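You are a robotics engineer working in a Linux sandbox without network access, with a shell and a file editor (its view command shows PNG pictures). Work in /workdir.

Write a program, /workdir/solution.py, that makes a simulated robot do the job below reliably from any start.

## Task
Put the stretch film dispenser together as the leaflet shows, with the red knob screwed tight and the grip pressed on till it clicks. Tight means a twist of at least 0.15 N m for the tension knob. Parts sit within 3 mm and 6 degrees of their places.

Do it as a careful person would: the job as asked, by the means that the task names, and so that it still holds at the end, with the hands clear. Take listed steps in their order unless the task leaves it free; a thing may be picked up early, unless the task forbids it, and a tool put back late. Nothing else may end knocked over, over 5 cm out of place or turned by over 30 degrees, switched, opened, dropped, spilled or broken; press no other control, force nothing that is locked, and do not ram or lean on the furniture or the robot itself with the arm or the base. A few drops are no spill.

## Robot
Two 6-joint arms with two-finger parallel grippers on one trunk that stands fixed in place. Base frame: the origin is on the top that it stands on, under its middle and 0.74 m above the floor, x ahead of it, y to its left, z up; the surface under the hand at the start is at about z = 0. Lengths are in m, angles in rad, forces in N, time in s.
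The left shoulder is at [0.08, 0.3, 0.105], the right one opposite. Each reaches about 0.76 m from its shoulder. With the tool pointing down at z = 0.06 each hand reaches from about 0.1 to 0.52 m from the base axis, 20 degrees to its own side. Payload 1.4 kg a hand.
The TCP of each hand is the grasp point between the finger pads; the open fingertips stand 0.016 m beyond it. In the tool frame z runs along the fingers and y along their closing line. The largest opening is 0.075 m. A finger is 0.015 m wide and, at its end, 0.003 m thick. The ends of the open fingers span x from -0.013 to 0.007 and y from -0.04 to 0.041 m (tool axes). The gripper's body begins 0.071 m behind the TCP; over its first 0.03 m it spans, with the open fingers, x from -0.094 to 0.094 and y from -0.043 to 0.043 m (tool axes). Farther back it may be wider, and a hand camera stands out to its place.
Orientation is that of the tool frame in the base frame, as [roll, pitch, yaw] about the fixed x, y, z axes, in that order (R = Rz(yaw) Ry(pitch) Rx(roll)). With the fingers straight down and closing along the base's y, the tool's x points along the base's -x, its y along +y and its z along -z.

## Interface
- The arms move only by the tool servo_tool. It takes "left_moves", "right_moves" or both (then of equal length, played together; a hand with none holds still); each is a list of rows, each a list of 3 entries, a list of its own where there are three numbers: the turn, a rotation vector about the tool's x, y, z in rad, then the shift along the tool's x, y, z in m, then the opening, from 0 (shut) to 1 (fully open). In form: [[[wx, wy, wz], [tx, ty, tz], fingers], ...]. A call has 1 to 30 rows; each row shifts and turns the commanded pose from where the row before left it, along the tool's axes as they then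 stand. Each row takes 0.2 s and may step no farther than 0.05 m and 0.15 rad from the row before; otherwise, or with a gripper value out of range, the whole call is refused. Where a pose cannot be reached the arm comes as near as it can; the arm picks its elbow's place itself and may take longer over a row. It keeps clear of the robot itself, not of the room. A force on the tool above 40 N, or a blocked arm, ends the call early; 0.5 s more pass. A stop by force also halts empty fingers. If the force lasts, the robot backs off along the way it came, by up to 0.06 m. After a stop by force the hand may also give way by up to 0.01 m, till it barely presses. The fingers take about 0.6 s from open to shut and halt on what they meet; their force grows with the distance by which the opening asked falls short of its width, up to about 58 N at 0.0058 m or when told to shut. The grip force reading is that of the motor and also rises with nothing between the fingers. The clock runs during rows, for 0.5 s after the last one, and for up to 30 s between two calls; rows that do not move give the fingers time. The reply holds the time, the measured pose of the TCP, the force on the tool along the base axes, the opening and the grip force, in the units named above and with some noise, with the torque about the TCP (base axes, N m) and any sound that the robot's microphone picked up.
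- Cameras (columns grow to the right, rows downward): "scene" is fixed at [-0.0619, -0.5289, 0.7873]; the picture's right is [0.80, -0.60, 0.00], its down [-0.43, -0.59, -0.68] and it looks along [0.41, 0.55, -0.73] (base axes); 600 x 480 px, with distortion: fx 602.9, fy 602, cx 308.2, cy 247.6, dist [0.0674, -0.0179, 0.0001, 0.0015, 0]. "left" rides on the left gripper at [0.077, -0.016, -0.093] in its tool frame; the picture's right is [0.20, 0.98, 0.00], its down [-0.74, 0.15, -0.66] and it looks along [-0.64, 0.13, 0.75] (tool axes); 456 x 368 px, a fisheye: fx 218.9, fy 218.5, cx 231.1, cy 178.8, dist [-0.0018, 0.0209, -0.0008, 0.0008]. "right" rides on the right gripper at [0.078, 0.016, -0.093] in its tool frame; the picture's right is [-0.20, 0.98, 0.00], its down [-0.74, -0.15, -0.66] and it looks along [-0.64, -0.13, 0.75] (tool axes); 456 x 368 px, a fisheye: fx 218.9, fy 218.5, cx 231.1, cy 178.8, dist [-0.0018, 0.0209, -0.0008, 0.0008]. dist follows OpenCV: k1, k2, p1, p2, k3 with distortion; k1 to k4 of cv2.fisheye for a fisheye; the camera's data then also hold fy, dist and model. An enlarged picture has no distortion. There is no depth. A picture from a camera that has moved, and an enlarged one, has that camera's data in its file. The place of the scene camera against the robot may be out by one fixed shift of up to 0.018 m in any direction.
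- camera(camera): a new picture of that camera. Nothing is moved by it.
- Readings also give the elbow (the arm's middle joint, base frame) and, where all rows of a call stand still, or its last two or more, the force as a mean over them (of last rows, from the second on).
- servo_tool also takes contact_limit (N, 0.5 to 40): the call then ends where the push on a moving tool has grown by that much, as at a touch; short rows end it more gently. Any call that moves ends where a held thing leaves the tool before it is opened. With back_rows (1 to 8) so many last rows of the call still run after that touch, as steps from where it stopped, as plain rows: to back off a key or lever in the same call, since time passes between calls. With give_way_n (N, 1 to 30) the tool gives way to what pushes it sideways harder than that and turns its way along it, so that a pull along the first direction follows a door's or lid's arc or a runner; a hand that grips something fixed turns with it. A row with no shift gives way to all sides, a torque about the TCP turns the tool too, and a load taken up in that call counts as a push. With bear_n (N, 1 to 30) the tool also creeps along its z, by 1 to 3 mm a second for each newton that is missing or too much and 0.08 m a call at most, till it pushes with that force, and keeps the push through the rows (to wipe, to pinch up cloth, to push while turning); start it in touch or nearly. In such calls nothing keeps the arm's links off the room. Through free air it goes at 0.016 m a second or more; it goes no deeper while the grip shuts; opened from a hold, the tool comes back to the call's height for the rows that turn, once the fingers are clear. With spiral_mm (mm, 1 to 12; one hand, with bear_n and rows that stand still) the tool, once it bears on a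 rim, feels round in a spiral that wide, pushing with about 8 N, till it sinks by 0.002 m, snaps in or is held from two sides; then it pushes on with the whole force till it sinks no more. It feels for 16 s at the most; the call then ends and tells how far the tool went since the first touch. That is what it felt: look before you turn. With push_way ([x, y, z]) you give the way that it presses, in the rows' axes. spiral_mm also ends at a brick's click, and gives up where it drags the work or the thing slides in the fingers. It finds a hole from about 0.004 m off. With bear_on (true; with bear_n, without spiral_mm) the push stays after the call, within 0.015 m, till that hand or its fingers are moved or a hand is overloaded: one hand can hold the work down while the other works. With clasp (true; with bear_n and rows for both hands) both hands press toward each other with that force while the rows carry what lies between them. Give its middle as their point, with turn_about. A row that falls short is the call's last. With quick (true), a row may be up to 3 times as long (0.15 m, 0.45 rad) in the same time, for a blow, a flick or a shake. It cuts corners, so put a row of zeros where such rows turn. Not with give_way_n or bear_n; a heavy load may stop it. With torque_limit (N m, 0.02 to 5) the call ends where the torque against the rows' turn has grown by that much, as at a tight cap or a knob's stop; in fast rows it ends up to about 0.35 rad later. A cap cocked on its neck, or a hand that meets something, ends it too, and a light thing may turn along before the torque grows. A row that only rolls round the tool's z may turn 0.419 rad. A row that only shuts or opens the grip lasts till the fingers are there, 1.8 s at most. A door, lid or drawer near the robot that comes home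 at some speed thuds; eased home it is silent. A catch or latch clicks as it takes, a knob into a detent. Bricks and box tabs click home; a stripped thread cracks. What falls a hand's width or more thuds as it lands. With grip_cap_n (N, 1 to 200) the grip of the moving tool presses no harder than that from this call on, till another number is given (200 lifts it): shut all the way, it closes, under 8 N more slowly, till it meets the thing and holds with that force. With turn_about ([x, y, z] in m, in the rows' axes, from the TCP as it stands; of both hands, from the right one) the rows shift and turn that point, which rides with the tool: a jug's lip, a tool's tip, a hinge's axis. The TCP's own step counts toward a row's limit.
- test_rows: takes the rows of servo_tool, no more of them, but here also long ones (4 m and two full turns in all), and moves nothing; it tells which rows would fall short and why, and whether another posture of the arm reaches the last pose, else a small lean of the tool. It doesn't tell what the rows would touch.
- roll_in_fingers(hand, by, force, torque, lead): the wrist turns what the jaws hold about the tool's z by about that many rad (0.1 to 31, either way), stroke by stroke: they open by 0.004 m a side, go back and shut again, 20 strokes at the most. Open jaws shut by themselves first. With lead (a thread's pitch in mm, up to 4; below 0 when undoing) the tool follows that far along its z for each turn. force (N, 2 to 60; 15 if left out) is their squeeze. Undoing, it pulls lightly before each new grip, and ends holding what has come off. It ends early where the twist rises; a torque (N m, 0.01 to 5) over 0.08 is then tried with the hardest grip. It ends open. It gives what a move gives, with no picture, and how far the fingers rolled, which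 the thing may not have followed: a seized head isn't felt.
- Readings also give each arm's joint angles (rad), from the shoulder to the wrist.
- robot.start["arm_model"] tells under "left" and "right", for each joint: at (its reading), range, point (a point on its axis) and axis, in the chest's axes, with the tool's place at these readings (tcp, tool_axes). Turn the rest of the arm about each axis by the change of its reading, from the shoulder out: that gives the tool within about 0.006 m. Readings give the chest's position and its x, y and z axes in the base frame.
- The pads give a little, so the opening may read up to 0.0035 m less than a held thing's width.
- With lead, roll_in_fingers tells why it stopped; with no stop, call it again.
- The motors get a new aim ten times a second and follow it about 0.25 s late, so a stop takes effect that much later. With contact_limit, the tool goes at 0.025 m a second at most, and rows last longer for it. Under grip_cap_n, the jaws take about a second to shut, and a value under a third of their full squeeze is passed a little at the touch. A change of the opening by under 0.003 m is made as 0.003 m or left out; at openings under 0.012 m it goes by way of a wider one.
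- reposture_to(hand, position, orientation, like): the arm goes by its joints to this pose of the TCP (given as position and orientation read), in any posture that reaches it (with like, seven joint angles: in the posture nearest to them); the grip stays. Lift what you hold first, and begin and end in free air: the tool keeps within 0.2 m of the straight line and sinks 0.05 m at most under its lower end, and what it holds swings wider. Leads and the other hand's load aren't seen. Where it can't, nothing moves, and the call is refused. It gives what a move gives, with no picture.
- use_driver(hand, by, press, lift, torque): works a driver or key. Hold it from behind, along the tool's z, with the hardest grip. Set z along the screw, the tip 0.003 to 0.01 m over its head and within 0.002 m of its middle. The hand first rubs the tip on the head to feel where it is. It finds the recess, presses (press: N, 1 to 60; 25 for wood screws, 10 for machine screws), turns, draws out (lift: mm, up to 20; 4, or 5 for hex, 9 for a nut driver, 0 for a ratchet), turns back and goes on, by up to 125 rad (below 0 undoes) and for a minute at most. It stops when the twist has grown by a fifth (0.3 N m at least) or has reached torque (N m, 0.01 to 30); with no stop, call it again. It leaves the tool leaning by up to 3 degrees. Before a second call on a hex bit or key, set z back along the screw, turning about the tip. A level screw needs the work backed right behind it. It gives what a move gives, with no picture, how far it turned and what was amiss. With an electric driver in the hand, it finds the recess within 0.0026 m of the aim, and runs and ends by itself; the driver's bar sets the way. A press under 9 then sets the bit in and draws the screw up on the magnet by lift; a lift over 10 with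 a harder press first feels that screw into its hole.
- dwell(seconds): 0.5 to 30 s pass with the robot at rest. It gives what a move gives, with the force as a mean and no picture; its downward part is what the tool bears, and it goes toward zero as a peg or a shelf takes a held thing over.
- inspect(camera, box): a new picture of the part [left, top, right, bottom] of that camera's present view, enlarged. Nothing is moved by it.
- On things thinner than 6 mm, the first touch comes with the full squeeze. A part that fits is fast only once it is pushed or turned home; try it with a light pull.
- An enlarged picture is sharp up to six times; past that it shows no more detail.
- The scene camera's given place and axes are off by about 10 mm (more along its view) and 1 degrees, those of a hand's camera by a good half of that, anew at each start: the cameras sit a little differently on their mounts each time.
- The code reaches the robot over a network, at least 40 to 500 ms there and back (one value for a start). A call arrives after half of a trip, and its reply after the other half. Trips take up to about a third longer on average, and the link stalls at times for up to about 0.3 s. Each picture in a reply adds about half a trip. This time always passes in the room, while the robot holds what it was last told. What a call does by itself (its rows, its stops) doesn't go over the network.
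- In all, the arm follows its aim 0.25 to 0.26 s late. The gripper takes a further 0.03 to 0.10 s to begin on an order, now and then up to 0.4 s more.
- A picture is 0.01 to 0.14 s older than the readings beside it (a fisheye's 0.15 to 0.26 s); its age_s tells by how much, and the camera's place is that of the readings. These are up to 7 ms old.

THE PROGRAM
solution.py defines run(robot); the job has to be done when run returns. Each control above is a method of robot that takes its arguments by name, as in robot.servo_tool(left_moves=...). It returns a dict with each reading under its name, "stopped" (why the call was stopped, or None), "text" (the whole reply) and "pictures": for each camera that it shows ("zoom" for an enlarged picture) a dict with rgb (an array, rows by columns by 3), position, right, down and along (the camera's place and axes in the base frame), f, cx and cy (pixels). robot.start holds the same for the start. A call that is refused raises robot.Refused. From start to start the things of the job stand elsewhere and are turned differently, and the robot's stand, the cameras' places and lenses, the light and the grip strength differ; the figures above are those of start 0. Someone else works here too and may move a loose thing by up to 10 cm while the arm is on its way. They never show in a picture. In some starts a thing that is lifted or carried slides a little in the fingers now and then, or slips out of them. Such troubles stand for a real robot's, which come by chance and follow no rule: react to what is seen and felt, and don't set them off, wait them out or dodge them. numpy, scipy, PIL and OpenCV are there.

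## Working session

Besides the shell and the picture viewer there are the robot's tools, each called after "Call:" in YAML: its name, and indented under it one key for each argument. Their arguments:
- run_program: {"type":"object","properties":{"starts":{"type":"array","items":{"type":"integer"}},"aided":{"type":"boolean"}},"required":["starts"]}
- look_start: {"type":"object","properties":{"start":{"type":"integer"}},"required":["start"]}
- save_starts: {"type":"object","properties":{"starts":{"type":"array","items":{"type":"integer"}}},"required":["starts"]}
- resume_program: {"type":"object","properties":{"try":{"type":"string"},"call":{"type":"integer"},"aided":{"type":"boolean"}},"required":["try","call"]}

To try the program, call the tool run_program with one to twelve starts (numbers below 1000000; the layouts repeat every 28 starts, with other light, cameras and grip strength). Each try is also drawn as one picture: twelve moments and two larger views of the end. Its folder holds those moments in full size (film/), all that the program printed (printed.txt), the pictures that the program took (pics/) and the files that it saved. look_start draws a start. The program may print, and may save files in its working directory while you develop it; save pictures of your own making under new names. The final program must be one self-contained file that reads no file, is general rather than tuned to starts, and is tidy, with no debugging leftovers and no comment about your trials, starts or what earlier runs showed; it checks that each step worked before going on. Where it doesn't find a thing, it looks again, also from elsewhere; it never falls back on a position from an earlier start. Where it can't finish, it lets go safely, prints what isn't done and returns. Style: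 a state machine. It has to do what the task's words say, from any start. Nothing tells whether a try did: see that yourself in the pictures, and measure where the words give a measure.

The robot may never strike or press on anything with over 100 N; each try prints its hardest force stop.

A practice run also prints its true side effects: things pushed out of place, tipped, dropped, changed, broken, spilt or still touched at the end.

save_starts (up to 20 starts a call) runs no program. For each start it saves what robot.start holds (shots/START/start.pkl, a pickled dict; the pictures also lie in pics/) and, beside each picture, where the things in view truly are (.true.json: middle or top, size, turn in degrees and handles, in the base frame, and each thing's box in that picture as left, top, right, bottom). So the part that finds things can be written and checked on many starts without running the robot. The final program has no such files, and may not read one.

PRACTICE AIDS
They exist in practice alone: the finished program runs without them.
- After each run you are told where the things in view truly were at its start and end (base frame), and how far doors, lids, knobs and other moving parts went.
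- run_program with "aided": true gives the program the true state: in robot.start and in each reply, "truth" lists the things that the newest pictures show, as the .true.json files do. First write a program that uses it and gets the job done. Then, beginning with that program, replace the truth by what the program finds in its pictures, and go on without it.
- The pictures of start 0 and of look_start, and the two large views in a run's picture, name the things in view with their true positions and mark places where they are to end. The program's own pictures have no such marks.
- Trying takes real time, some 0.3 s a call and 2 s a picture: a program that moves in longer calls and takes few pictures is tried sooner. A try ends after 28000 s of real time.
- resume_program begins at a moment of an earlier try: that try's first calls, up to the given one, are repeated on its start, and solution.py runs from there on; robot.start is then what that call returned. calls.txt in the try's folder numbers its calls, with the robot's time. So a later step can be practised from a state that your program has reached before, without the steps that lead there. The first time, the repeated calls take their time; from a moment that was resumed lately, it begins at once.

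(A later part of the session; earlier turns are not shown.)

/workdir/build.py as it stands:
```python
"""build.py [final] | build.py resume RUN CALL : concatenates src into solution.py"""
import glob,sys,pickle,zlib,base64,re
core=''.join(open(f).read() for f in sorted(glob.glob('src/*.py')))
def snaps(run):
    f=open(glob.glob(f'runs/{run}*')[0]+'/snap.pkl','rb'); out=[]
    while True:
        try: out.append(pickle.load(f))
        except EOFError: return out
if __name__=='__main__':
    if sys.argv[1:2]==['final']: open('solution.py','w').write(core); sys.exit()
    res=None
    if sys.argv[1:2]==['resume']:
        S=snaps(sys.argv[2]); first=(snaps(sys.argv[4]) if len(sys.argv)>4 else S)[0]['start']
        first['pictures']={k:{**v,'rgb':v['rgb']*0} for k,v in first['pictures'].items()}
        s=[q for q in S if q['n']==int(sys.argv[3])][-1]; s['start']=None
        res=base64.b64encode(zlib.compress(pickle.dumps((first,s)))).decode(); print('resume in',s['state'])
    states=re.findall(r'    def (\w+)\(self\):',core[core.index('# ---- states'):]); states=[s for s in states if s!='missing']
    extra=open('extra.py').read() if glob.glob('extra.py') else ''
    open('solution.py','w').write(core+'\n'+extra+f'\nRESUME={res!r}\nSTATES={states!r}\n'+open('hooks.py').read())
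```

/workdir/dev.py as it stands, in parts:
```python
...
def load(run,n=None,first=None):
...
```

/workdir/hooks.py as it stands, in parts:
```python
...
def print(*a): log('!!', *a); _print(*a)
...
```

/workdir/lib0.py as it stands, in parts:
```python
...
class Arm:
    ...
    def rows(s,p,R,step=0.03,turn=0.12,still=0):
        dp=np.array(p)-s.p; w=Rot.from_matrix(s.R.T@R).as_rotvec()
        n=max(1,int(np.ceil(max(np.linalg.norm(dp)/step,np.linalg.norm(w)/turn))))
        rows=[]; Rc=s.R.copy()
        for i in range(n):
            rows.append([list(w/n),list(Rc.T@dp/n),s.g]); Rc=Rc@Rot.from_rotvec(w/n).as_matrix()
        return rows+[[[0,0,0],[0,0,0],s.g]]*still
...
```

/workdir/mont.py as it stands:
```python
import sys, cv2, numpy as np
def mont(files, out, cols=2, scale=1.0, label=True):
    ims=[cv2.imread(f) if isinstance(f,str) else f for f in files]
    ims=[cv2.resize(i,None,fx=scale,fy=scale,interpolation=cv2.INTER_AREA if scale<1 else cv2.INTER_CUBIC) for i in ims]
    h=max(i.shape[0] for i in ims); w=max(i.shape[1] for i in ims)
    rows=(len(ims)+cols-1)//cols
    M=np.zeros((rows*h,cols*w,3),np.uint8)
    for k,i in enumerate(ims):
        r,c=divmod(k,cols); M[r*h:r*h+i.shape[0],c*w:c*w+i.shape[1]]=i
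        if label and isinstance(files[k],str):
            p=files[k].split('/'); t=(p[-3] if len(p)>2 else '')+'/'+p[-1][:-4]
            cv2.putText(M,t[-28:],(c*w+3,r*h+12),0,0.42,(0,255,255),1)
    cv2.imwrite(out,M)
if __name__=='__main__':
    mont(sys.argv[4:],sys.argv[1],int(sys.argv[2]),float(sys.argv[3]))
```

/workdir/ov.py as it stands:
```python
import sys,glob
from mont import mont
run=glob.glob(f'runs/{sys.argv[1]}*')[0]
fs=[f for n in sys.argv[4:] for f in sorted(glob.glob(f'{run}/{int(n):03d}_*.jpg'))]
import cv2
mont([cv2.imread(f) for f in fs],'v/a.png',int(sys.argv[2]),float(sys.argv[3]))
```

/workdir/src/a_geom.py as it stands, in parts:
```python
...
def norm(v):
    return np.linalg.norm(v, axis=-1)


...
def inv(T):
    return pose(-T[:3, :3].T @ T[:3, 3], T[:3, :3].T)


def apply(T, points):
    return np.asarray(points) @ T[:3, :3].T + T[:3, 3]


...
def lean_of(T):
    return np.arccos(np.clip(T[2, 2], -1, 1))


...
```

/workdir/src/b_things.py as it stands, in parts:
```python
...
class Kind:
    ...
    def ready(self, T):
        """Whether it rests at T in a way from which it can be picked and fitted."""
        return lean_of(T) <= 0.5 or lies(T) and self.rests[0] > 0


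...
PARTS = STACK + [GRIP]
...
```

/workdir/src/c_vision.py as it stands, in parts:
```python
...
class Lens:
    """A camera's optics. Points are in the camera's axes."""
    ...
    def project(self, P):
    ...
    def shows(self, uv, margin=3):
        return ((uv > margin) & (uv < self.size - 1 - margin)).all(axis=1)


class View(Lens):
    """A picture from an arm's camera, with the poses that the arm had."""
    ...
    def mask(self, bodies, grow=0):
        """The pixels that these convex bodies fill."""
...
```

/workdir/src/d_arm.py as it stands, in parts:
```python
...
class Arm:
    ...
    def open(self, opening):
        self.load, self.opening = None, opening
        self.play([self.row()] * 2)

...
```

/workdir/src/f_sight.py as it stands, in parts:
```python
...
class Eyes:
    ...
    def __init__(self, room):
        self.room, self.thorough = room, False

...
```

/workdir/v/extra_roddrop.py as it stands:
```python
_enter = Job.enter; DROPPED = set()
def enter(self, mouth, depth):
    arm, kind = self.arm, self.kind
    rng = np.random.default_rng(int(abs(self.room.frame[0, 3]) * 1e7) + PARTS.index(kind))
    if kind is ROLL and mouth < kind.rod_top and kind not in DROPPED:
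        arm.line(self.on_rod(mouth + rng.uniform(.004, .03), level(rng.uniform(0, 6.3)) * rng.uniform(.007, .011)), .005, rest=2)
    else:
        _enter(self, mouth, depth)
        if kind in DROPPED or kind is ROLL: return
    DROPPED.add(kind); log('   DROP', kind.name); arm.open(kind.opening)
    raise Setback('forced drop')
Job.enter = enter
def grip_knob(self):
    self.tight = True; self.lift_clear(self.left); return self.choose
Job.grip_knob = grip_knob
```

```bash
cd /workdir; for s in 61 64 58; do echo "#### $s"; grep -E "DROP|see_fitted|see_stuck|^!!|see_loose.*(brake|black|stretch)|^== (survey|pick)" runs/024_start$s/log.txt | cut -c1-210 | awk '/DROP/{d=1} d' | head -42; done
```

```text
#### 61
   DROP brake disc
!! Setback: forced drop
== survey brake disc left call 80 cpu 17
084_see_loose NO 0.91 n147 left brake disc [365.9 124.3  18.3] shift [ 13.3 -17.9 -15.7] lean 0 h 174 err [-1.1  9.3 -2.2] ttilt 0
087_see_loose NO 0.94 n162 left brake disc [368.7 118.2  21.4] shift [  4.1  -3.7 -12.6] lean 1 h 124 err [1.7 3.2 0.9] ttilt 0
088_see_loose NO 0.42 n66 left brake disc [ 156.1 -529.4   12.2] shift [-3.4 13.3  0.2] lean 2 h -132 err [-211.1 -644.5   -8.3] ttilt 0
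089_see_loose NO 0.46 n63 left brake disc [ 162.5 -527.1    8.6] shift [-33.2  50.3  -3.4] lean 14 h -85 err [-204.4 -643.2  -12. ] ttilt 0
090_see_loose ok 0.78 n91 left brake disc [241.4 168.8  34.8] shift [-13.2  -0.9   0.8] lean 87 h -89 err [-125.5   49.3   10. ] ttilt 0
== pick brake disc left call 90 cpu 21
092_see_loose ok 0.82 n73 left brake disc [268.1 159.7  29.6] shift [26.4 -0.1 -5.7] lean 87 h 90 err [-99.   49.2   4.8] ttilt 0
== pick brake disc left call 92 cpu 22
== pick brake disc right call 109 cpu 28
112_see_loose NO 0.25 n38 left brake disc [251.9 153.9  29.6] shift [-16.1  -5.8   0.1] lean 99 h 91 err [-115.1   43.3    4. ] ttilt 0
115_see_loose NO 0.99 n147 left brake disc [366.3 116.5  22. ] shift [-2.1 24.9 10. ] lean 1 h 121 err [-0.7  1.5  1.5] ttilt 0
116_see_loose NO 0.93 n143 left brake disc [366.4 116.4  22. ] shift [ 13.1  -7.6 -12. ] lean 1 h 119 err [-0.6  1.4  1.5] ttilt 0
!! Setback: the brake disc was not seen where it had been
== survey brake disc left call 116 cpu 31
119_see_loose NO 0.91 n146 left brake disc [366.4 124.   18.6] shift [ 12.  -18.  -15.4] lean 0 h 176 err [-0.7  9.  -1.9] ttilt 0
122_see_loose NO 0.93 n161 left brake disc [368.9 117.5  20.8] shift [  4.3  -2.2 -13.2] lean 1 h 117 err [1.9 2.6 0.3] ttilt 0
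123_see_loose ok 0.77 n88 left brake disc [241.5 168.7  34.7] shift [-13.4  -1.    0.7] lean 86 h -89 err [-125.4   49.2   10. ] ttilt 0
== pick brake disc left call 123 cpu 32
125_see_loose ok 0.79 n72 left brake disc [268.3 159.9  29.5] shift [26.6  0.2 -5.8] lean 87 h 91 err [-98.7  49.4   4.7] ttilt 0
== pick brake disc left call 125 cpu 34
127_see_loose ok 0.70 n96 left brake disc [268.7 159.1  23.4] shift [ 0.4 -0.8 -6.1] lean 81 h 90 err [-98.3  48.5  -0.9] ttilt 0
!! Setback: there is too little room round the brake disc
== pick brake disc left call 127 cpu 36
129_see_loose ok 0.94 n67 left brake disc [233.3 130.6  34.5] shift [-35.4 -28.5  11.1] lean 104 h 1 err [-129.3   15.7    8.5] ttilt 0
== pick brake disc left call 129 cpu 38
132_see_loose ok 0.79 n76 left brake disc [267.4 168.4  35.5] shift [25.3 37.6  3.1] lean 91 h -89 err [-99.6  48.9  10.5] ttilt 0
== pick brake disc left call 132 cpu 41
135_see_loose NO 0.68 n94 left brake disc [270.9 160.1  31.1] shift [ 3.4  0.7 -4.3] lean 86 h 90 err [-96.1  49.5   6.4] ttilt 0
138_see_loose NO 0.91 n162 left brake disc [365.5 122.1  19.6] shift [ 2.7 -4.9  7.6] lean 0 h -164 err [-1.5  7.1 -0.9] ttilt 0
!! Setback: the brake disc was not seen where it had been
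== survey brake disc left call 138 cpu 43
141_see_loose NO 0.91 n149 left brake disc [366.2 124.8  17.7] shift [ 12.4 -17.8 -16.3] lean 0 h -168 err [-0.8  9.8 -2.8] ttilt 0
144_see_loose NO 0.94 n160 left brake disc [369.4 117.7  20.7] shift [  4.3  -2.  -13.3] lean 1 h 119 err [2.4 2.7 0.2] ttilt 0
145_see_loose NO 0.41 n40 left brake disc [ 361.4 -518.7   32.9] shift [-20.7  18.7  -1.1] lean 85 h 28 err [  -1.7 -631.6    8.3] ttilt 0
146_see_loose NO 0.40 n69 left brake disc [ 156.4 -530.8    8.6] shift [-6.5 49.1 -3.4] lean 11 h -85 err [-210.6 -646.6  -12. ] ttilt 0
147_see_loose NO 0.85 n23 left brake disc [ 308.9 -539.5   20. ] shift [-113.7  161.4  -14. ] lean 90 h -8 err [ -53.7 -655.1   -5. ] ttilt 0
151_see_loose NO 0.31 n42 right brake disc [ 286.1 -617.2   33.7] shift [-2.5  2.6 21.7] lean 99 h 102 err [ -81.9 -727.8    8. ] ttilt 0
156_see_fitted ok 0.92 n131 right brake disc 0.4 [0.367, 0.115, 0.025] 0
== pick black core plug right call 156 cpu 53
#### 64
   DROP brake disc
!! Setback: forced drop
== survey brake disc left call 85 cpu 18
089_see_loose NO 0.92 n144 left brake disc [364.2 231.   19.2] shift [  5.4  -8.2 -14.8] lean 0 h 157 err [-2.8 16.  -1.3] ttilt 0
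092_see_loose NO 0.57 n42 left brake disc [ 428.6 -491.4   41.1] shift [-12.1 -85.1   7.1] lean 90 h -159 err [  57.4 -708.    16. ] ttilt 0
093_see_loose NO 0.93 n150 left brake disc [362.7 224.8  19.3] shift [  6.2   4.6 -14.7] lean 0 h 99 err [-4.3  9.9 -1.2] ttilt 0
099_see_loose NO 0.43 n34 right brake disc [483.5 589.6   8.9] shift [-11.6 -40.  -25.1] lean 32 h 16 err [118.8 375.3 -12.3] ttilt 0
100_see_loose NO 0.31 n19 right brake disc [493.9 562.   31.1] shift [-80.5  -1.4  -2.9] lean 89 h 144 err [123.2 349.7   6.3] ttilt 0
101_see_loose NO 0.22 n14 right brake disc [548.4 728.1  16.9] shift [29.9 35.6  4.9] lean 0 h -153 err [181.4 513.1  -3.6] ttilt 0
104_see_fitted ok 0.93 n132 right brake disc -1.2 [0.367, 0.215, 0.025] 0
== pick black core plug right call 104 cpu 27
107_see_loose ok 0.93 n190 left black core plug [370.8 506.4  14.9] shift [-2.5 -1.8  2.4] lean 1 h 138 err [-17.3  13.6   2.4] ttilt 0
108_see_loose ok 0.88 n155 left stretch film roll [356.  425.3  12.8] shift [-2.4 -4.4  0.9] lean 1 h -173 err [-13.4  10.2   0.8] ttilt 0
110_see_loose ok 0.84 n158 left black core plug [369.4 506.8  15.3] shift [-1.4  0.3  0.3] lean 0 h 95 err [-18.6  13.8   2.8] ttilt 0
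   DROP black core plug
!! Setback: forced drop
== survey black core plug left call 136 cpu 32
140_see_loose NO 0.48 n69 left black core plug [155.8 557.6  32.4] shift [-5.8 19.7 -7.2] lean 149 h -86 err [-210.7  335.6  -22.2] ttilt 0
141_see_loose NO 0.32 n20 left black core plug [427.4 -58.6  43.2] shift [ 56.6 -60.1   4.2] lean 121 h -161 err [  49.5 -277.2   -6.8] ttilt 0
142_see_loose NO 0.47 n54 left black core plug [480.2 112.3  37.8] shift [-70.   62.4  -1.8] lean 130 h -179 err [ 102.9 -102.8  -13.9] ttilt 0
143_see_loose NO 0.05 n1 left black core plug [347.  424.   39.7] shift [-27.6  19.4   0.1] lean 122 h -177 err [-31.4 208.4 -10.5] ttilt 0
146_see_loose NO 0.17 n26 left black core plug [312.2 414.9  40.3] shift [13.8  5.3  1.3] lean 126 h -153 err [-64.5 194.9 -10.6] ttilt 0
147_see_loose NO 0.51 n66 left black core plug [473.   46.7  42.5] shift [-69.4  -1.9   2.9] lean 140 h -176 err [  97.3 -168.9  -10.9] ttilt 0
148_see_loose NO 0.39 n44 left black core plug [ 485.3 -636.6   40.6] shift [-12.2 -40.3   1. ] lean 124 h 36 err [ 127.3 -845.1  -10. ] ttilt 0
149_see_loose NO 0.49 n45 left black core plug [ 278.7 -227.2   43. ] shift [-40.4 -33.1   4. ] lean 129 h 174 err [ -98.8 -441.2   -8.4] ttilt 0
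153_see_loose ok 0.83 n82 right black core plug [ 325.  -226.5   36. ] shift [-24.9 -12.8  -3.6] lean 109 h -90 err [ -42.1 -454.2  -11.3] ttilt 0
== pick black core plug right call 153 cpu 50
157_see_loose NO 0.44 n90 right black core plug [ 333.9 -249.3   34.9] shift [  8.9 -22.8  -1.2] lean 115 h 92 err [ -33.5 -452.   -13.8] ttilt 0
== pick black core plug right call 173 cpu 58
176_see_loose NO 0.25 n16 right black core plug [ 291.4 -281.9   42.3] shift [-33.6 -55.4   6.3] lean 123 h 63 err [ -70.4 -486.8   -8.1] ttilt 0
179_see_loose NO 0.73 n61 right black core plug [ 453.2 -142.9   32.7] shift [ -81.  -115.7   20.7] lean 148 h -177 err [  79.  -358.3  -21.7] ttilt 0
180_see_loose NO 0.30 n33 right black core plug [306.5 281.7  42.4] shift [6.8 0.8 3.4] lean 177 h 129 err [-61.   67.3 -14.1] ttilt 0
181_see_loose NO 0.25 n28 right black core plug [ 131.1 -246.2   40. ] shift [-27.2  11.3   0.4] lean 115 h -124 err [-242.7 -471.3   -8.8] ttilt 0
182_see_loose NO 0.24 n47 right black core plug [ 326.1 -260.4   41.5] shift [ 1.6 12.1  2.5] lean 127 h -88 err [ -40.5 -486.2   -9.6] ttilt 0
!! Setback: the black core plug was not seen where it had been
== survey black core plug right call 182 cpu 68
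186_see_loose NO 0.47 n77 left black core plug [161.  549.2  40.5] shift [ 1.5 12.7  0.9] lean 120 h -84 err [-204.7  322.6   -9.2] ttilt 0
187_see_loose NO 0.38 n20 left black core plug [433.6 -59.7  43.5] shift [ 62.7 -67.2   4.5] lean 120 h -160 err [  55.6 -278.7   -6.1] ttilt 0
188_see_loose NO 0.49 n56 left black core plug [478.4 110.9  37.8] shift [-68.5  62.9  -1.8] lean 131 h -179 err [ 101.2 -104.2  -14. ] ttilt 0
189_see_loose NO 0.48 n32 left black core plug [517.4 -39.9  39.1] shift [-4.1 11.9  0.1] lean 126 h 109 err [ 146.9 -244.6  -11.8] ttilt 0
192_see_loose NO 0.15 n17 left black core plug [307.8 424.4  40.3] shift [ 8.4 21.5  1.3] lean 178 h 30 err [-58.9 209.6 -16.2] ttilt 0
193_see_loose NO 0.31 n30 left black core plug [256.6  85.5  34.9] shift [-30.1 -47.6  -4.7] lean 108 h -39 err [-100.5 -137.7  -12.3] ttilt 0
#### 58
   DROP brake disc
!! Setback: forced drop
== survey brake disc left call 85 cpu 18
089_see_loose NO 0.16 n18 left brake disc [542.3 661.9  11.4] shift [-32.1   8.2  -0.6] lean 1 h 161 err [175.2 546.9  -9.1] ttilt 0
090_see_loose NO 0.91 n75 left brake disc [366.4 120.2  15. ] shift [ 14.1 -20.9 -19. ] lean 0 h 132 err [-0.6  5.2 -5.5] ttilt 0
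093_see_loose NO 0.93 n158 left brake disc [369.5 113.9  19.5] shift [  6.1  -4.  -14.5] lean 0 h 130 err [ 2.5 -1.  -1. ] ttilt 0
101_see_fitted ok 0.94 n137 right brake disc 0.2 [0.367, 0.115, 0.025] 0
== pick black core plug right call 101 cpu 23
104_see_loose ok 0.95 n187 left black core plug [322.7 352.9  10.8] shift [-0.7  0.6 -1.4] lean 1 h -138 err [-2.4  2.8 -1.7] ttilt 0
105_see_loose ok 0.86 n157 left stretch film roll [407.1 326.7   8.6] shift [-4.2 -1.9  0.3] lean 1 h -106 err [-0.1  2.1 -3.4] ttilt 0
107_see_loose ok 0.90 n174 left black core plug [322.4 352.6  10.9] shift [-0.3 -0.3  0.1] lean 0 h -157 err [-2.7  2.6 -1.6] ttilt 0
   DROP black core plug
!! Setback: forced drop
== survey black core plug left call 132 cpu 26
136_see_loose NO 0.65 n34 left black core plug [392.7 328.1  38.6] shift [ -7.5 -51.9  -0.4] lean 179 h 41 err [ 26.8 213.2 -17.9] ttilt 0
137_see_loose NO 0.18 n17 left black core plug [175.6 603.   41.9] shift [19.3 65.4  2.3] lean 121 h 145 err [-199.9  494.6   -8. ] ttilt 0
138_see_loose NO 0.14 n9 left black core plug [416.9 -38.8  43.3] shift [ 44.1 -38.1  31.3] lean 122 h -61 err [  56.5 -163.8   -6.9] ttilt 0
141_see_loose NO 0.08 n13 left black core plug [321.1 408.5  39.9] shift [ 17.7 -13.    0.9] lean 121 h 90 err [-44.9 305.1 -10. ] ttilt 0
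142_see_loose NO 0.53 n10 left black core plug [ 531.4 -275.7   13.4] shift [ 54.7   3.5 -26.2] lean 1 h 49 err [ 165.6 -390.5  -16.1] ttilt 0
143_see_loose NO 0.23 n18 left black core plug [ 561.5 -192.3   38.7] shift [-20.2   7.4  -0.9] lean 121 h 168 err [ 184.2 -304.9  -11.2] ttilt 0
144_see_loose NO 0.49 n56 left black core plug [467.6 -55.9  39.9] shift [-82.5  21.4   0.2] lean 138 h -180 err [  92.6 -170.9  -13.2] ttilt 0
148_see_loose NO 0.36 n17 right black core plug [448.5   1.3  41.6] shift [84.2 16.2  2. ] lean 123 h -87 err [  83.2 -125.    -8.8] ttilt 0
149_see_loose NO 0.52 n84 right black core plug [ 458.4 -105.6   39.8] shift [-66.1 -41.5   0.2] lean 136 h -178 err [  83.1 -220.8  -12.9] ttilt 0
150_see_loose NO 0.49 n52 right black core plug [ 148.8 -567.    40.7] shift [-15.6 -15.5  28.7] lean 125 h 79 err [-215.1 -671.2  -10.1] ttilt 0
151_see_loose NO 0.21 n10 right black core plug [ 357.1 -190.3   38.4] shift [  8.7 -45.5  26.4] lean 180 h 121 err [  -9.  -305.2  -18.1] ttilt 0
154_see_loose NO 0.49 n60 right black core plug [ 75.3 183.   42.6] shift [-0.3 66.3  3. ] lean 134 h -88 err [-290.4   58.3   -9.7] ttilt 0
155_see_loose NO 0.00 n0 right black core plug [ 303.5 -405.    12. ] shift [ 0. -0. -0.] lean 0 h -139 err [ -62.5 -520.   -17.5] ttilt 0
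156_see_loose NO 0.33 n50 right black core plug [558.8 -76.3  31.9] shift [ 18.7 -18.6  -7.7] lean 85 h 119 err [ 186.2 -179.6   -9.9] ttilt 0
157_see_loose NO 0.20 n34 right black core plug [ 325.4 -340.5   37.3] shift [-29.5 -17.6  -2.4] lean 116 h 4 err [ -28.5 -454.6  -11.6] ttilt 0
160_see_fitted ok 0.96 n158 right black core plug 1.2 [0.366, 0.115, 0.043] 0
== pick stretch film roll right call 160 cpu 57
163_see_loose ok 0.96 n236 left stretch film roll [406.6 328.4   9.5] shift [-0.5  1.6  0.9] lean 1 h -102 err [-0.5  3.9 -2.5] ttilt 0
165_see_loose ok 0.94 n200 left stretch film roll [405.7 328.8   9. ] shift [-0.9  0.5 -0.5] lean 1 h -33 err [-0.8  4.5 -3. ] ttilt 0
   DROP stretch film roll
!! Setback: forced drop
== survey stretch film roll left call 198 cpu 60
202_see_loose NO 0.54 n55 left stretch film roll [409.5  23.5  36.2] shift [ 1.  18.7 -3.9] lean 90 h 117 err [ 30.9 -50.9 -68.6] ttilt 3
205_see_loose NO 0.55 n96 left stretch film roll [388.5  99.1  27.4] shift [-67.2  59.4 -12.7] lean 0 h -116 err [ 32.3 -20.3 -27.6] ttilt 3
206_see_loose NO 0.59 n85 left stretch film roll [364.8 115.1  16.6] shift [-130.5   21.2  -23.5] lean 4 h 151 err [  5.8  -2.3 -38.5] ttilt 3
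212_see_loose ok 0.73 n99 right stretch film roll [410.  225.2  11.6] shift [ 19.3  13.8 -28.5] lean 5 h -155 err [ 50.1 104.4 -43.6] ttilt 3
== pick stretch film roll right call 212 cpu 67
215_see_loose NO 0.30 n78 left stretch film roll [417.8 154.   45.7] shift [  7.8 -71.3  34.1] lean 94 h 87 err [ 64.6  84.8 -62.7] ttilt 3
```

```bash
cd /workdir && grep -E "DROP|see_fitted|see_stuck|^!!|see_loose ok|^== (survey|pick|thread|bring|relay|recover)|stopped|N;" runs/024_start57/log.txt | cut -c1-230 | awk '/DROP stretch/{d=1} d' | grep -v "^== recover" | (head -30; echo ...; tail -42)
```

```text
   DROP stretch film roll
!! Setback: forced drop
== survey stretch film roll left call 209 cpu 73
213_see_loose ok 0.67 n70 left stretch film roll [370.7 106.8  14. ] shift [-46.9 103.1 -26.1] lean 4 h -154 err [  4.8   0.4 -40.1] ttilt 5
== pick stretch film roll left call 213 cpu 75
220_see_loose ok 0.64 n76 left stretch film roll [464.3 180.4  13.1] shift [-63.3 -35.3 -27. ] lean 4 h -36 err [103.9  73.6 -41. ] ttilt 5
!! Setback: the stretch film roll was not seen where it had been
== pick stretch film roll left call 220 cpu 82
!! Setback: the stretch film roll was not seen where it had been
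== survey stretch film roll left call 224 cpu 83
227_see_loose ok 0.67 n67 left stretch film roll [371.3 103.5  13.8] shift [-45.1 101.6 -26.3] lean 4 h 177 err [  4.6  -1.3 -40.3] ttilt 5
== pick stretch film roll left call 227 cpu 85
233_see_loose ok 0.63 n76 left stretch film roll [451.9 158.9  11.2] shift [-77.7 -32.3 -28.9] lean 4 h -51 err [ 90.9  51.3 -42.9] ttilt 5
!! Setback: the stretch film roll was not seen where it had been
== pick stretch film roll left call 234 cpu 90
241_see_loose ok 0.71 n82 left stretch film roll [319.   16.3  14.5] shift [ 25.1  54.6 -25.6] lean 1 h -129 err [-44.4 -89.1 -39.5] ttilt 5
!! Setback: the stretch film roll was not seen where it had been
== pick stretch film roll left call 241 cpu 95
248_see_loose ok 0.65 n83 left stretch film roll [425.4 118.5  13.9] shift [-21.   12.1   1.9] lean 5 h -71 err [ 63.8   9.4 -40.3] ttilt 5
!! Setback: the stretch film roll was not seen where it had been
== pick stretch film roll left call 248 cpu 100
!! Setback: the stretch film roll was not seen where it had been
== survey stretch film roll left call 255 cpu 107
258_see_loose ok 0.70 n69 left stretch film roll [369.8 108.1  13.8] shift [-46.6 106.6 -26.3] lean 4 h -151 err [  3.9   1.4 -40.3] ttilt 5
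== pick stretch film roll left call 258 cpu 108
263_see_loose ok 0.68 n76 left stretch film roll [391.6 200.9  11.1] shift [  4.2 -15.   -0.9] lean 0 h -16 err [ 28.7  95.9 -42.9] ttilt 5
!! Setback: the stretch film roll was not seen where it had been
== pick stretch film roll left call 263 cpu 111
270_see_loose ok 0.68 n76 left stretch film roll [355.4  -2.9  12.8] shift [  9.4  50.9 -27.3] lean 3 h -137 err [  -9.3 -109.5  -41.3] ttilt 5
!! Setback: the stretch film roll was not seen where it had been
...
t fitted; the knob is not tight; the grip has not clicked
```

```bash
cd /workdir && python3 ov.py 024_start61 4 0.7 90 92 127 129 >/dev/null 2>&1; cp v/a.png v/b.png; python3 ov.py 024_start64 4 0.7 153 >/dev/null; python3 - <<'EOF'
import cv2,numpy as np
a=cv2.imread('/workdir/v/a.png'); b=cv2.imread('/workdir/v/b.png')
w=max(a.shape[1],b.shape[1]); p=lambda m:np.pad(m,((0,0),(0,w-m.shape[1]),(0,0)))
cv2.imwrite('/workdir/v/a.png',np.vstack([p(b),p(a)]))
EOF
```

```text
(no output)
```

View /workdir/v/a.png

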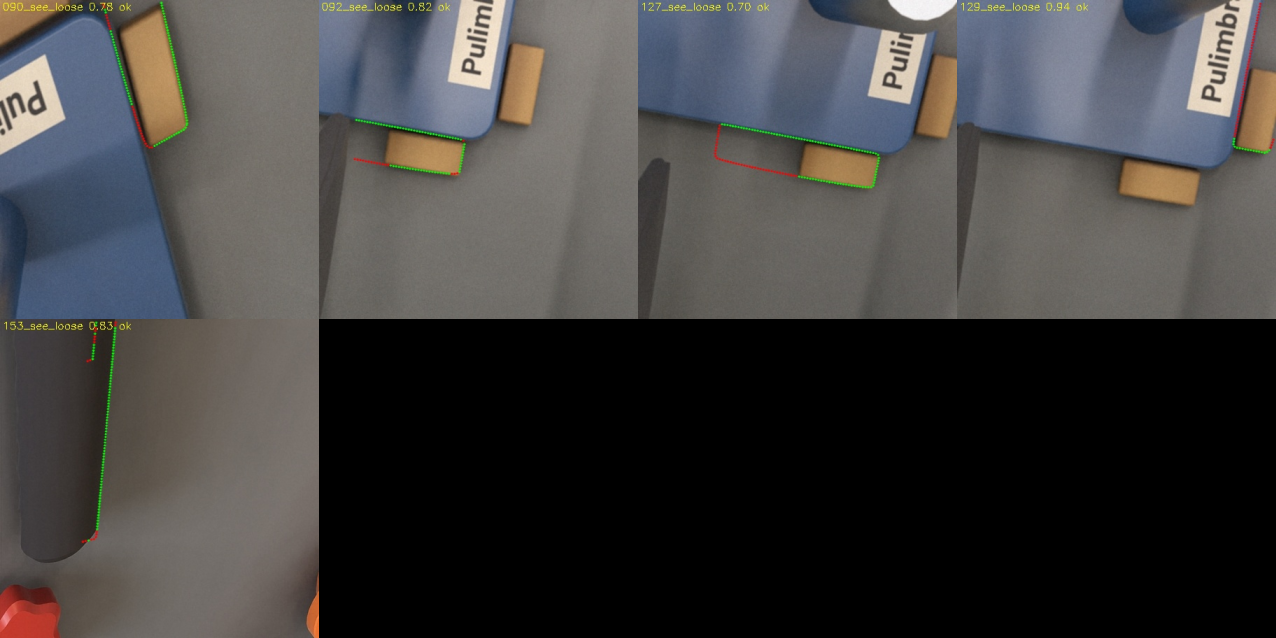

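```bash
cd /workdir && grep -E "DROP|see_fitted|see_stuck|^!!|see_loose ok|see_load|^== (survey|pick|thread|bring|relay|recover)|stopped|N;" runs/024_start57/log.txt | cut -c1-230 | awk '/DROP tension/{d=1} d' | head -50; grep -E "DROP|see_fitted|see_stuck" runs/024_start5[78]/log.txt | cut -c1-200 | head -40
```

```text
   DROP tension knob
!! Setback: forced drop
== recover tension knob left call 489 cpu 183
== survey tension knob left call 489 cpu 183
505_see_fitted NO 0.44 n68 right tension knob 8.4 [0.367, 0.115, 0.173] 0
507_see_stuck ok 0.87 n123 right tension knob [-0.5 -2.3  9.6] [-0.3  0.4] err [-2.6  5.4  1.6] ttilt 0
== pick tension knob right call 507 cpu 208
511_see_stuck ok 0.81 n145 left tension knob [-0.7  2.8  9.5] [ 0.6 -0. ] err [-2.8 10.4  1.5] ttilt 0
514_see_stuck ok 0.82 n146 left tension knob [-0.6  3.9  8.7] [0.6 0.2] err [-2.7 11.6  0.7] ttilt 0
521_see_load ok 0.77 n108 left tension knob held [ 0.4 -0.5 22. ] axis [-16.2   1. ] err [-3.4 10.5  3.2] ttilt 3
== bring tension knob left call 521 cpu 210
== thread tension knob left call 521 cpu 210
525_see_load ok 0.69 n78 left tension knob held [-2.3 -0.6 23.4] axis [-7.7  1.1] err [-2.8 11.1  2.5] ttilt 9
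529_see_load ok 0.72 n86 left tension knob held [-6.4 -0.3 26. ] axis [0.9 0.8] err [-0.9  9.1  1.4] ttilt 9
535_see_load ok 0.76 n119 left tension knob held [-6.9 -0.2 26.4] axis [1.6 0.6] err [-0.8  9.6  1.2] ttilt 9
542_see_load ok 0.68 n107 left tension knob held [-6.9 -0.3 26.3] axis [1.7 0.7] err [-0.3  9.3  1. ] ttilt 9
!! Setback: the rod for the tension knob is not seen
== recover tension knob left call 545 cpu 220
== relay tension knob left call 546 cpu 220
 #548 1146.0s l travel<relay n22  [310.1 327.8 180. ] F [-1.2, -2.3, -3.9] Tz 0.04 w 0.0376 32.9 stopped in row 22 (left hand): the force on the tool passed its limit at 45 N (t 
!! Setback: the left arm was stopped on its way
== relay tension knob left call 549 cpu 221
 #550 1152.0s l travel<relay n8  [295.7 348.4 179.6] F [-0.7, 1.1, 5.0] Tz -0.02 w 0.0376 32.8 stopped in row 8 (left hand): the force on the tool passed its limit at 47 N (th 
!! Setback: the left arm was stopped on its way
 #551 1153.5s l let_go<finish n25 {'contact_limit': 6} [295.5 349.  180. ] F [0.4, 0.5, -0.6] Tz 0.01 w 0.0376 32.2 stopped in row 2 (left hand): the force on the tool changed by as much as was as 
!! Not done: the tension knob is not fitted; the rubber grip is not fitted; the knob is not tight; the grip has not clicked
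runs/024_start57/log.txt:   DROP brake disc
runs/024_start57/log.txt:113_see_fitted ok 0.94 n135 right brake disc -0.1 [0.367, 0.115, 0.025] 0
runs/024_start57/log.txt:   DROP black core plug
runs/024_start57/log.txt:173_see_fitted ok 0.92 n152 right black core plug 0.6 [0.367, 0.115, 0.043] 0
runs/024_start57/log.txt:   DROP stretch film roll
runs/024_start57/log.txt:310_see_fitted ok 0.99 n187 right stretch film roll -0.4 [0.367, 0.114, 0.085] 0
runs/024_start57/log.txt:   DROP orange core plug
runs/024_start57/log.txt:378_see_fitted ok 0.98 n148 right orange core plug 0.4 [0.367, 0.115, 0.129] 0
runs/024_start57/log.txt:   DROP thrust collar
runs/024_start57/log.txt:446_see_fitted ok 0.89 n104 right thrust collar 0.9 [0.367, 0.115, 0.148] 0
runs/024_start57/log.txt:   DROP tension knob
runs/024_start57/log.txt:505_see_fitted NO 0.44 n68 right tension knob 8.4 [0.367, 0.115, 0.173] 0
runs/024_start57/log.txt:507_see_stuck ok 0.87 n123 right tension knob [-0.5 -2.3  9.6] [-0.3  0.4] err [-2.6  5.4  1.6] ttilt 0
runs/024_start57/log.txt:511_see_stuck ok 0.81 n145 left tension knob [-0.7  2.8  9.5] [ 0.6 -0. ] err [-2.8 10.4  1.5] ttilt 0
runs/024_start57/log.txt:514_see_stuck ok 0.82 n146 left tension knob [-0.6  3.9  8.7] [0.6 0.2] err [-2.7 11.6  0.7] ttilt 0
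runs/024_start58/log.txt:   DROP brake disc
runs/024_start58/log.txt:101_see_fitted ok 0.94 n137 right brake disc 0.2 [0.367, 0.115, 0.025] 0
runs/024_start58/log.txt:   DROP black core plug
runs/024_start58/log.txt:160_see_fitted ok 0.96 n158 right black core plug 1.2 [0.366, 0.115, 0.043] 0
runs/024_start58/log.txt:   DROP stretch film roll
```

```bash
cd /workdir && cat t26.py; grep -E "DROP|see_fitted|see_stuck|^!!|see_loose ok|^== (survey|pick|relay)" runs/024_start61/log.txt | cut -c1-200 | awk '/DROP black/{d=1} d' | head -24; ls runs/*/mr.pkl | wc -l; du -sh runs; df -h . | tail -1; nproc
```

```text
"""replay match_resting calls of runs; print those that disagree with the truth or differ from before"""
from dev import *
import sys
K={q.name:q for q in PARTS}; ims=[]; tot=bad=0
for run in sorted(glob.glob(f'runs/{sys.argv[1]}*')):
    D={d['n']:d for d in pickle.load(open(run+'/dump.pkl','rb'))}; f=open(run+'/mr.pkl','rb')
    while True:
        try: m=pickle.load(f)
        except EOFError: break
        if not m['thorough']: continue
        v=View(list(D[m['n']]['r']['pictures'].values())[0]); v.camera=m['camera']; k=K[m['kind']]; t=m['truth']
        near=norm(apply(m['poses'][0],k.middle)-t['centre'])<0.05
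        t0=time.time(); fit=match_resting(v,k,m['poses'],[b.astype(float) for b in m['cover']],True); tot+=1
        if fit:
            e=apply(fit.pose,k.middle)-t['centre']; dl=np.degrees(lean_of(fit.pose))-t['tilt']
            if k.reversible: dl=(dl+90)%180-90
            wrong=norm(e)>0.035 or abs(dl)>7
        else: wrong=near
        if wrong:
            bad+=1; print(run[9:],m['n'],k.name,'truth',t['tilt'],fit and (round(fit.support,2),fit.points,round(np.degrees(lean_of(fit.pose))),e*1e3),'was',m['out'] and round(m['out'][0],2),f'{time.time()-t0:.1f}s')
            ims.append(overlay(v,k.shape,fit.pose if fit else m['poses'][0],m['cover'],f"{m['n']} {k.name} {bool(fit)}"))
print(tot,bad)
if ims: mont(ims[:12],'v/a.png',4,0.7)
   DROP black core plug
!! Setback: forced drop
== survey black core plug left call 190 cpu 59
208_see_loose ok 0.83 n82 right black core plug [ 331.2 -328.6   36.7] shift [-9.5 -7.3 24.7] lean 107 h -136 err [ -45.  -452.6  -10.3] ttilt 0
== pick black core plug right call 208 cpu 78
210_see_loose ok 1.00 n196 right orange core plug [ 421.3 -285.2   10.4] shift [-4.1 -2.4 -6.6] lean 0 h 115 err [ 0.3 -0.2 -2.1] ttilt 0
211_see_loose ok 0.92 n154 right tension knob [ 451.5 -206.6   10.7] shift [-3.9 -5.4 -7. ] lean 0 h 92 err [-1.5 -0.6 -1.8] ttilt 0
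213_see_loose ok 1.00 n186 right orange core plug [ 420.4 -286.6   10.1] shift [-0.9 -1.4 -0.2] lean 0 h 99 err [-0.6 -1.6 -2.4] ttilt 0
== relay black core plug right call 218 cpu 80
225_see_loose ok 1.00 n182 right orange core plug [388.  -21.5  11.2] shift [ 1.4  0.  -0.8] lean 0 h -86 err [ 1.   0.4 -1.3] ttilt 0
== pick black core plug right call 225 cpu 84
!! Setback: the black core plug was not seen where it had been
== survey black core plug right call 233 cpu 95
250_see_loose ok 0.82 n83 right black core plug [ 330.2 -328.1   38.2] shift [-17.   -7.9  26.2] lean 107 h -136 err [ -46.1 -452.1   -8.8] ttilt 0
== pick black core plug right call 250 cpu 111
!! Setback: the black core plug was not seen where it had been
== survey black core plug right call 258 cpu 120
275_see_loose ok 0.82 n81 right black core plug [ 330.3 -328.2   37.2] shift [-15.8  -9.   25.2] lean 107 h -136 err [ -45.9 -452.2   -9.8] ttilt 0
== pick black core plug right call 275 cpu 136
!! Setback: the black core plug was not seen where it had been
== survey black core plug right call 283 cpu 144
300_see_loose ok 0.81 n83 right black core plug [ 330.5 -328.    38. ] shift [-16.4  -7.   26. ] lean 108 h -136 err [ -45.7 -451.9   -9.1] ttilt 0
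== pick black core plug right call 300 cpu 157
307_see_loose ok 0.71 n58 right black core plug [ 544.3 -112.5   33.2] shift [  9.3 -73.9  -6.4] lean 109 h -52 err [ 185.1 -237.6  -14.2] ttilt 0
37
13G	runs
/dev/vda        252G   15G   67G  18% /
2
```

```bash
cd /workdir && cat > t31.py <<'EOF'
"""stats of accepted match_resting fits: hidden share vs correctness"""
from dev import *
import sys
K={q.name:q for q in PARTS}; rows=[]
for run in sorted(glob.glob('runs/0*')):
    if not glob.glob(run+'/mr.pkl') or not glob.glob(run+'/dump.pkl'): continue
    D={d['n']:d for d in pickle.load(open(run+'/dump.pkl','rb'))}; f=open(run+'/mr.pkl','rb')
    while True:
        try: m=pickle.load(f)
        except EOFError: break
        t=m['truth']
        if not m['out'] or not t or m['n'] not in D: continue
        v=View.__new__(View); Lens.__init__(v,list(D[m['n']]['r']['pictures'].values())[0]); v.light=np.zeros(v.size[::-1]); k=K[m['kind']]
        sup,T=m['out']; uv=v.project(apply(inv(m['camera'])@T,k.corners)); ok=v.shows(uv); hid=v.mask([b.astype(float) for b in m['cover']],3)
        inpic=ok.mean(); ok[ok]=~hid[tuple(uv[ok].astype(int).T[::-1])]
        e=norm(apply(T,k.middle)-t['centre']); prev=D.get(m['n']-1,{}).get('call')
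        rows.append((run[5:],m['n'],k.name,m['thorough'],sup,inpic,ok.mean(),e,np.degrees(lean_of(T)),t['tilt'],k.ready(T)))
pickle.dump(rows,open('v/mrstats.pkl','wb'))
bad=[r for r in rows if r[7]>0.04]; good=[r for r in rows if r[7]<=0.04]
print(len(good),len(bad))
for r in bad[:70]: print(r[0],r[1],r[2][:9],int(r[3]),'sup %.2f in %.2f vis %.2f err %.2f lean %.0f'%r[4:9])
print('good with low visibility or support')
for r in sorted(good,key=lambda r:r[4]-0.4*(1-r[6]))[:25]: print(r[0],r[1],r[2][:9],int(r[3]),'sup %.2f in %.2f vis %.2f err %.3f lean %.0f'%r[4:9],r[9])
EOF
time python3 t31.py | head -110
```

```text
1203 62
019_start45 76 brake dis 1 sup 1.00 in 1.00 vis 1.00 err 0.06 lean 1
019_start45 537 thrust co 1 sup 0.89 in 0.34 vis 0.34 err 0.06 lean 6
024_start57 213 stretch f 1 sup 0.67 in 1.00 vis 0.47 err 0.04 lean 4
024_start57 220 stretch f 1 sup 0.64 in 0.70 vis 0.53 err 0.13 lean 4
024_start57 227 stretch f 1 sup 0.67 in 1.00 vis 0.52 err 0.04 lean 4
024_start57 233 stretch f 1 sup 0.63 in 0.81 vis 0.54 err 0.11 lean 4
024_start57 241 stretch f 1 sup 0.71 in 0.79 vis 0.59 err 0.11 lean 1
024_start57 248 stretch f 1 sup 0.65 in 1.00 vis 0.61 err 0.08 lean 5
024_start57 258 stretch f 1 sup 0.70 in 1.00 vis 0.46 err 0.04 lean 4
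024_start57 263 stretch f 1 sup 0.68 in 1.00 vis 0.58 err 0.11 lean 0
024_start57 270 stretch f 1 sup 0.68 in 0.68 vis 0.49 err 0.12 lean 3
024_start57 282 stretch f 1 sup 0.68 in 1.00 vis 0.62 err 0.07 lean 5
024_start57 288 stretch f 1 sup 0.72 in 0.67 vis 0.40 err 0.12 lean 1
024_start58 212 stretch f 1 sup 0.73 in 0.88 vis 0.65 err 0.12 lean 5
024_start58 233 stretch f 1 sup 0.73 in 0.89 vis 0.66 err 0.13 lean 5
024_start58 255 stretch f 1 sup 0.72 in 0.90 vis 0.68 err 0.13 lean 5
024_start58 261 stretch f 1 sup 0.74 in 1.00 vis 0.60 err 0.08 lean 3
024_start58 282 stretch f 1 sup 0.74 in 0.89 vis 0.63 err 0.13 lean 5
024_start58 301 stretch f 1 sup 0.73 in 0.89 vis 0.65 err 0.13 lean 5
024_start58 320 stretch f 1 sup 0.70 in 1.00 vis 0.72 err 0.12 lean 5
024_start58 342 stretch f 1 sup 0.71 in 0.88 vis 0.68 err 0.13 lean 5
024_start58 348 stretch f 1 sup 0.71 in 1.00 vis 0.68 err 0.09 lean 3
024_start58 369 stretch f 1 sup 0.71 in 0.90 vis 0.66 err 0.12 lean 5
024_start58 375 stretch f 1 sup 0.65 in 1.00 vis 0.77 err 0.10 lean 3
024_start58 380 stretch f 1 sup 0.65 in 1.00 vis 0.62 err 0.08 lean 3
024_start58 389 stretch f 1 sup 0.66 in 1.00 vis 0.63 err 0.07 lean 3
024_start58 395 stretch f 1 sup 0.63 in 1.00 vis 0.88 err 0.10 lean 2
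024_start58 416 stretch f 1 sup 0.73 in 0.92 vis 0.66 err 0.13 lean 5
024_start58 422 stretch f 1 sup 0.75 in 1.00 vis 0.61 err 0.08 lean 3
024_start58 443 stretch f 1 sup 0.74 in 0.88 vis 0.69 err 0.13 lean 5
024_start58 463 stretch f 1 sup 0.80 in 1.00 vis 0.57 err 0.08 lean 3
024_start61 90 brake dis 1 sup 0.78 in 0.50 vis 0.50 err 0.14 lean 87
024_start61 92 brake dis 1 sup 0.82 in 0.76 vis 0.64 err 0.11 lean 87
024_start61 123 brake dis 1 sup 0.77 in 0.50 vis 0.50 err 0.14 lean 86
024_start61 125 brake dis 1 sup 0.79 in 0.76 vis 0.65 err 0.11 lean 87
024_start61 127 brake dis 1 sup 0.70 in 1.00 vis 1.00 err 0.11 lean 81
024_start61 129 brake dis 1 sup 0.94 in 0.51 vis 0.51 err 0.13 lean 104
024_start61 132 brake dis 1 sup 0.79 in 0.58 vis 0.58 err 0.11 lean 91
024_start61 208 black cor 1 sup 0.83 in 0.97 vis 0.62 err 0.45 lean 107
024_start61 250 black cor 1 sup 0.82 in 0.95 vis 0.63 err 0.45 lean 107
024_start61 275 black cor 1 sup 0.82 in 0.93 vis 0.58 err 0.45 lean 107
024_start61 300 black cor 1 sup 0.81 in 0.93 vis 0.65 err 0.45 lean 108
024_start61 307 black cor 1 sup 0.71 in 0.60 vis 0.60 err 0.30 lean 109
024_start64 153 black cor 1 sup 0.83 in 0.92 vis 0.63 err 0.46 lean 109
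024_start64 199 black cor 1 sup 0.88 in 0.84 vis 0.55 err 0.46 lean 109
024_start64 224 black cor 1 sup 0.83 in 0.85 vis 0.53 err 0.46 lean 110
024_start64 249 black cor 1 sup 0.84 in 0.84 vis 0.53 err 0.46 lean 110
024_start64 274 black cor 1 sup 0.75 in 0.85 vis 0.48 err 0.46 lean 110
024_start64 299 black cor 1 sup 0.87 in 0.86 vis 0.57 err 0.46 lean 109
024_start64 323 black cor 1 sup 0.82 in 0.86 vis 0.57 err 0.46 lean 109
024_start64 348 black cor 1 sup 0.83 in 0.85 vis 0.56 err 0.46 lean 109
024_start64 373 black cor 1 sup 0.89 in 0.83 vis 0.54 err 0.46 lean 109
024_start64 398 black cor 1 sup 0.85 in 0.86 vis 0.57 err 0.46 lean 109
024_start64 422 black cor 1 sup 0.84 in 0.84 vis 0.54 err 0.46 lean 109
024_start64 447 black cor 1 sup 0.77 in 0.84 vis 0.39 err 0.46 lean 111
024_start64 472 black cor 1 sup 0.81 in 0.84 vis 0.43 err 0.46 lean 111
024_start64 496 black cor 1 sup 0.74 in 0.84 vis 0.38 err 0.46 lean 111
024_start64 520 black cor 1 sup 0.76 in 0.82 vis 0.37 err 0.46 lean 112
024_start64 545 black cor 1 sup 0.83 in 0.85 vis 0.56 err 0.46 lean 109
024_start64 569 black cor 1 sup 0.82 in 0.85 vis 0.53 err 0.46 lean 109
024_start64 594 black cor 1 sup 0.75 in 0.82 vis 0.37 err 0.46 lean 111
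024_start64 618 black cor 1 sup 0.79 in 0.85 vis 0.56 err 0.46 lean 110
good with low visibility or support
024_start58 249 stretch f 1 sup 0.63 in 0.76 vis 0.43 err 0.039 lean 5 3
024_start58 314 stretch f 1 sup 0.63 in 0.77 vis 0.43 err 0.038 lean 5 3
024_start58 336 stretch f 1 sup 0.64 in 0.77 vis 0.43 err 0.038 lean 4 3
024_start64 363 black cor 1 sup 0.69 in 0.88 vis 0.43 err 0.016 lean 0 0
020_start36 90 rubber gr 0 sup 0.74 in 0.33 vis 0.33 err 0.035 lean 91 91
019_start28 464 rubber gr 1 sup 0.76 in 0.33 vis 0.33 err 0.009 lean 91 91
019_start33 337 rubber gr 1 sup 0.78 in 0.33 vis 0.33 err 0.005 lean 91 91
019_start45 442 rubber gr 1 sup 0.65 in 0.67 vis 0.67 err 0.028 lean 85 91
022_start39 240 tension k 0 sup 0.82 in 0.29 vis 0.29 err 0.011 lean 0 0
021_start35 548 rubber gr 1 sup 0.67 in 0.75 vis 0.75 err 0.013 lean 1 180
022_start32 287 rubber gr 0 sup 0.84 in 0.33 vis 0.33 err 0.014 lean 91 91
019_start45 59 rubber gr 0 sup 0.58 in 1.00 vis 1.00 err 0.023 lean 91 91
022_start41 58 rubber gr 0 sup 0.68 in 1.00 vis 0.75 err 0.011 lean 91 91
021_start35 552 rubber gr 1 sup 0.69 in 0.75 vis 0.75 err 0.012 lean 1 180
024_start57 295 stretch f 1 sup 0.79 in 0.94 vis 0.53 err 0.017 lean 2 0
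022_start36 120 black cor 1 sup 0.63 in 1.00 vis 1.00 err 0.018 lean 1 0
022_start41 260 rubber gr 0 sup 0.64 in 1.00 vis 1.00 err 0.016 lean 91 91
020_start36 58 stretch f 0 sup 0.65 in 1.00 vis 1.00 err 0.035 lean 1 0
022_start44 267 rubber gr 0 sup 0.76 in 0.72 vis 0.72 err 0.025 lean 91 91
022_start41 100 stretch f 0 sup 0.77 in 1.00 vis 0.73 err 0.017 lean 1 0
021_start35 257 rubber gr 1 sup 0.77 in 1.00 vis 0.74 err 0.011 lean 92 91
020_start36 237 brake dis 1 sup 0.79 in 1.00 vis 0.70 err 0.029 lean 9 0
019_start33 590 rubber gr 1 sup 0.67 in 1.00 vis 1.00 err 0.030 lean 101 100
024_start57 61 rubber gr 0 sup 0.67 in 1.00 vis 1.00 err 0.020 lean 91 91
021_start43 542 rubber gr 1 sup 0.68 in 1.00 vis 1.00 err 0.022 lean 91 91
real	0m7.055s
user	0m3.973s
sys	0m2.888s
```

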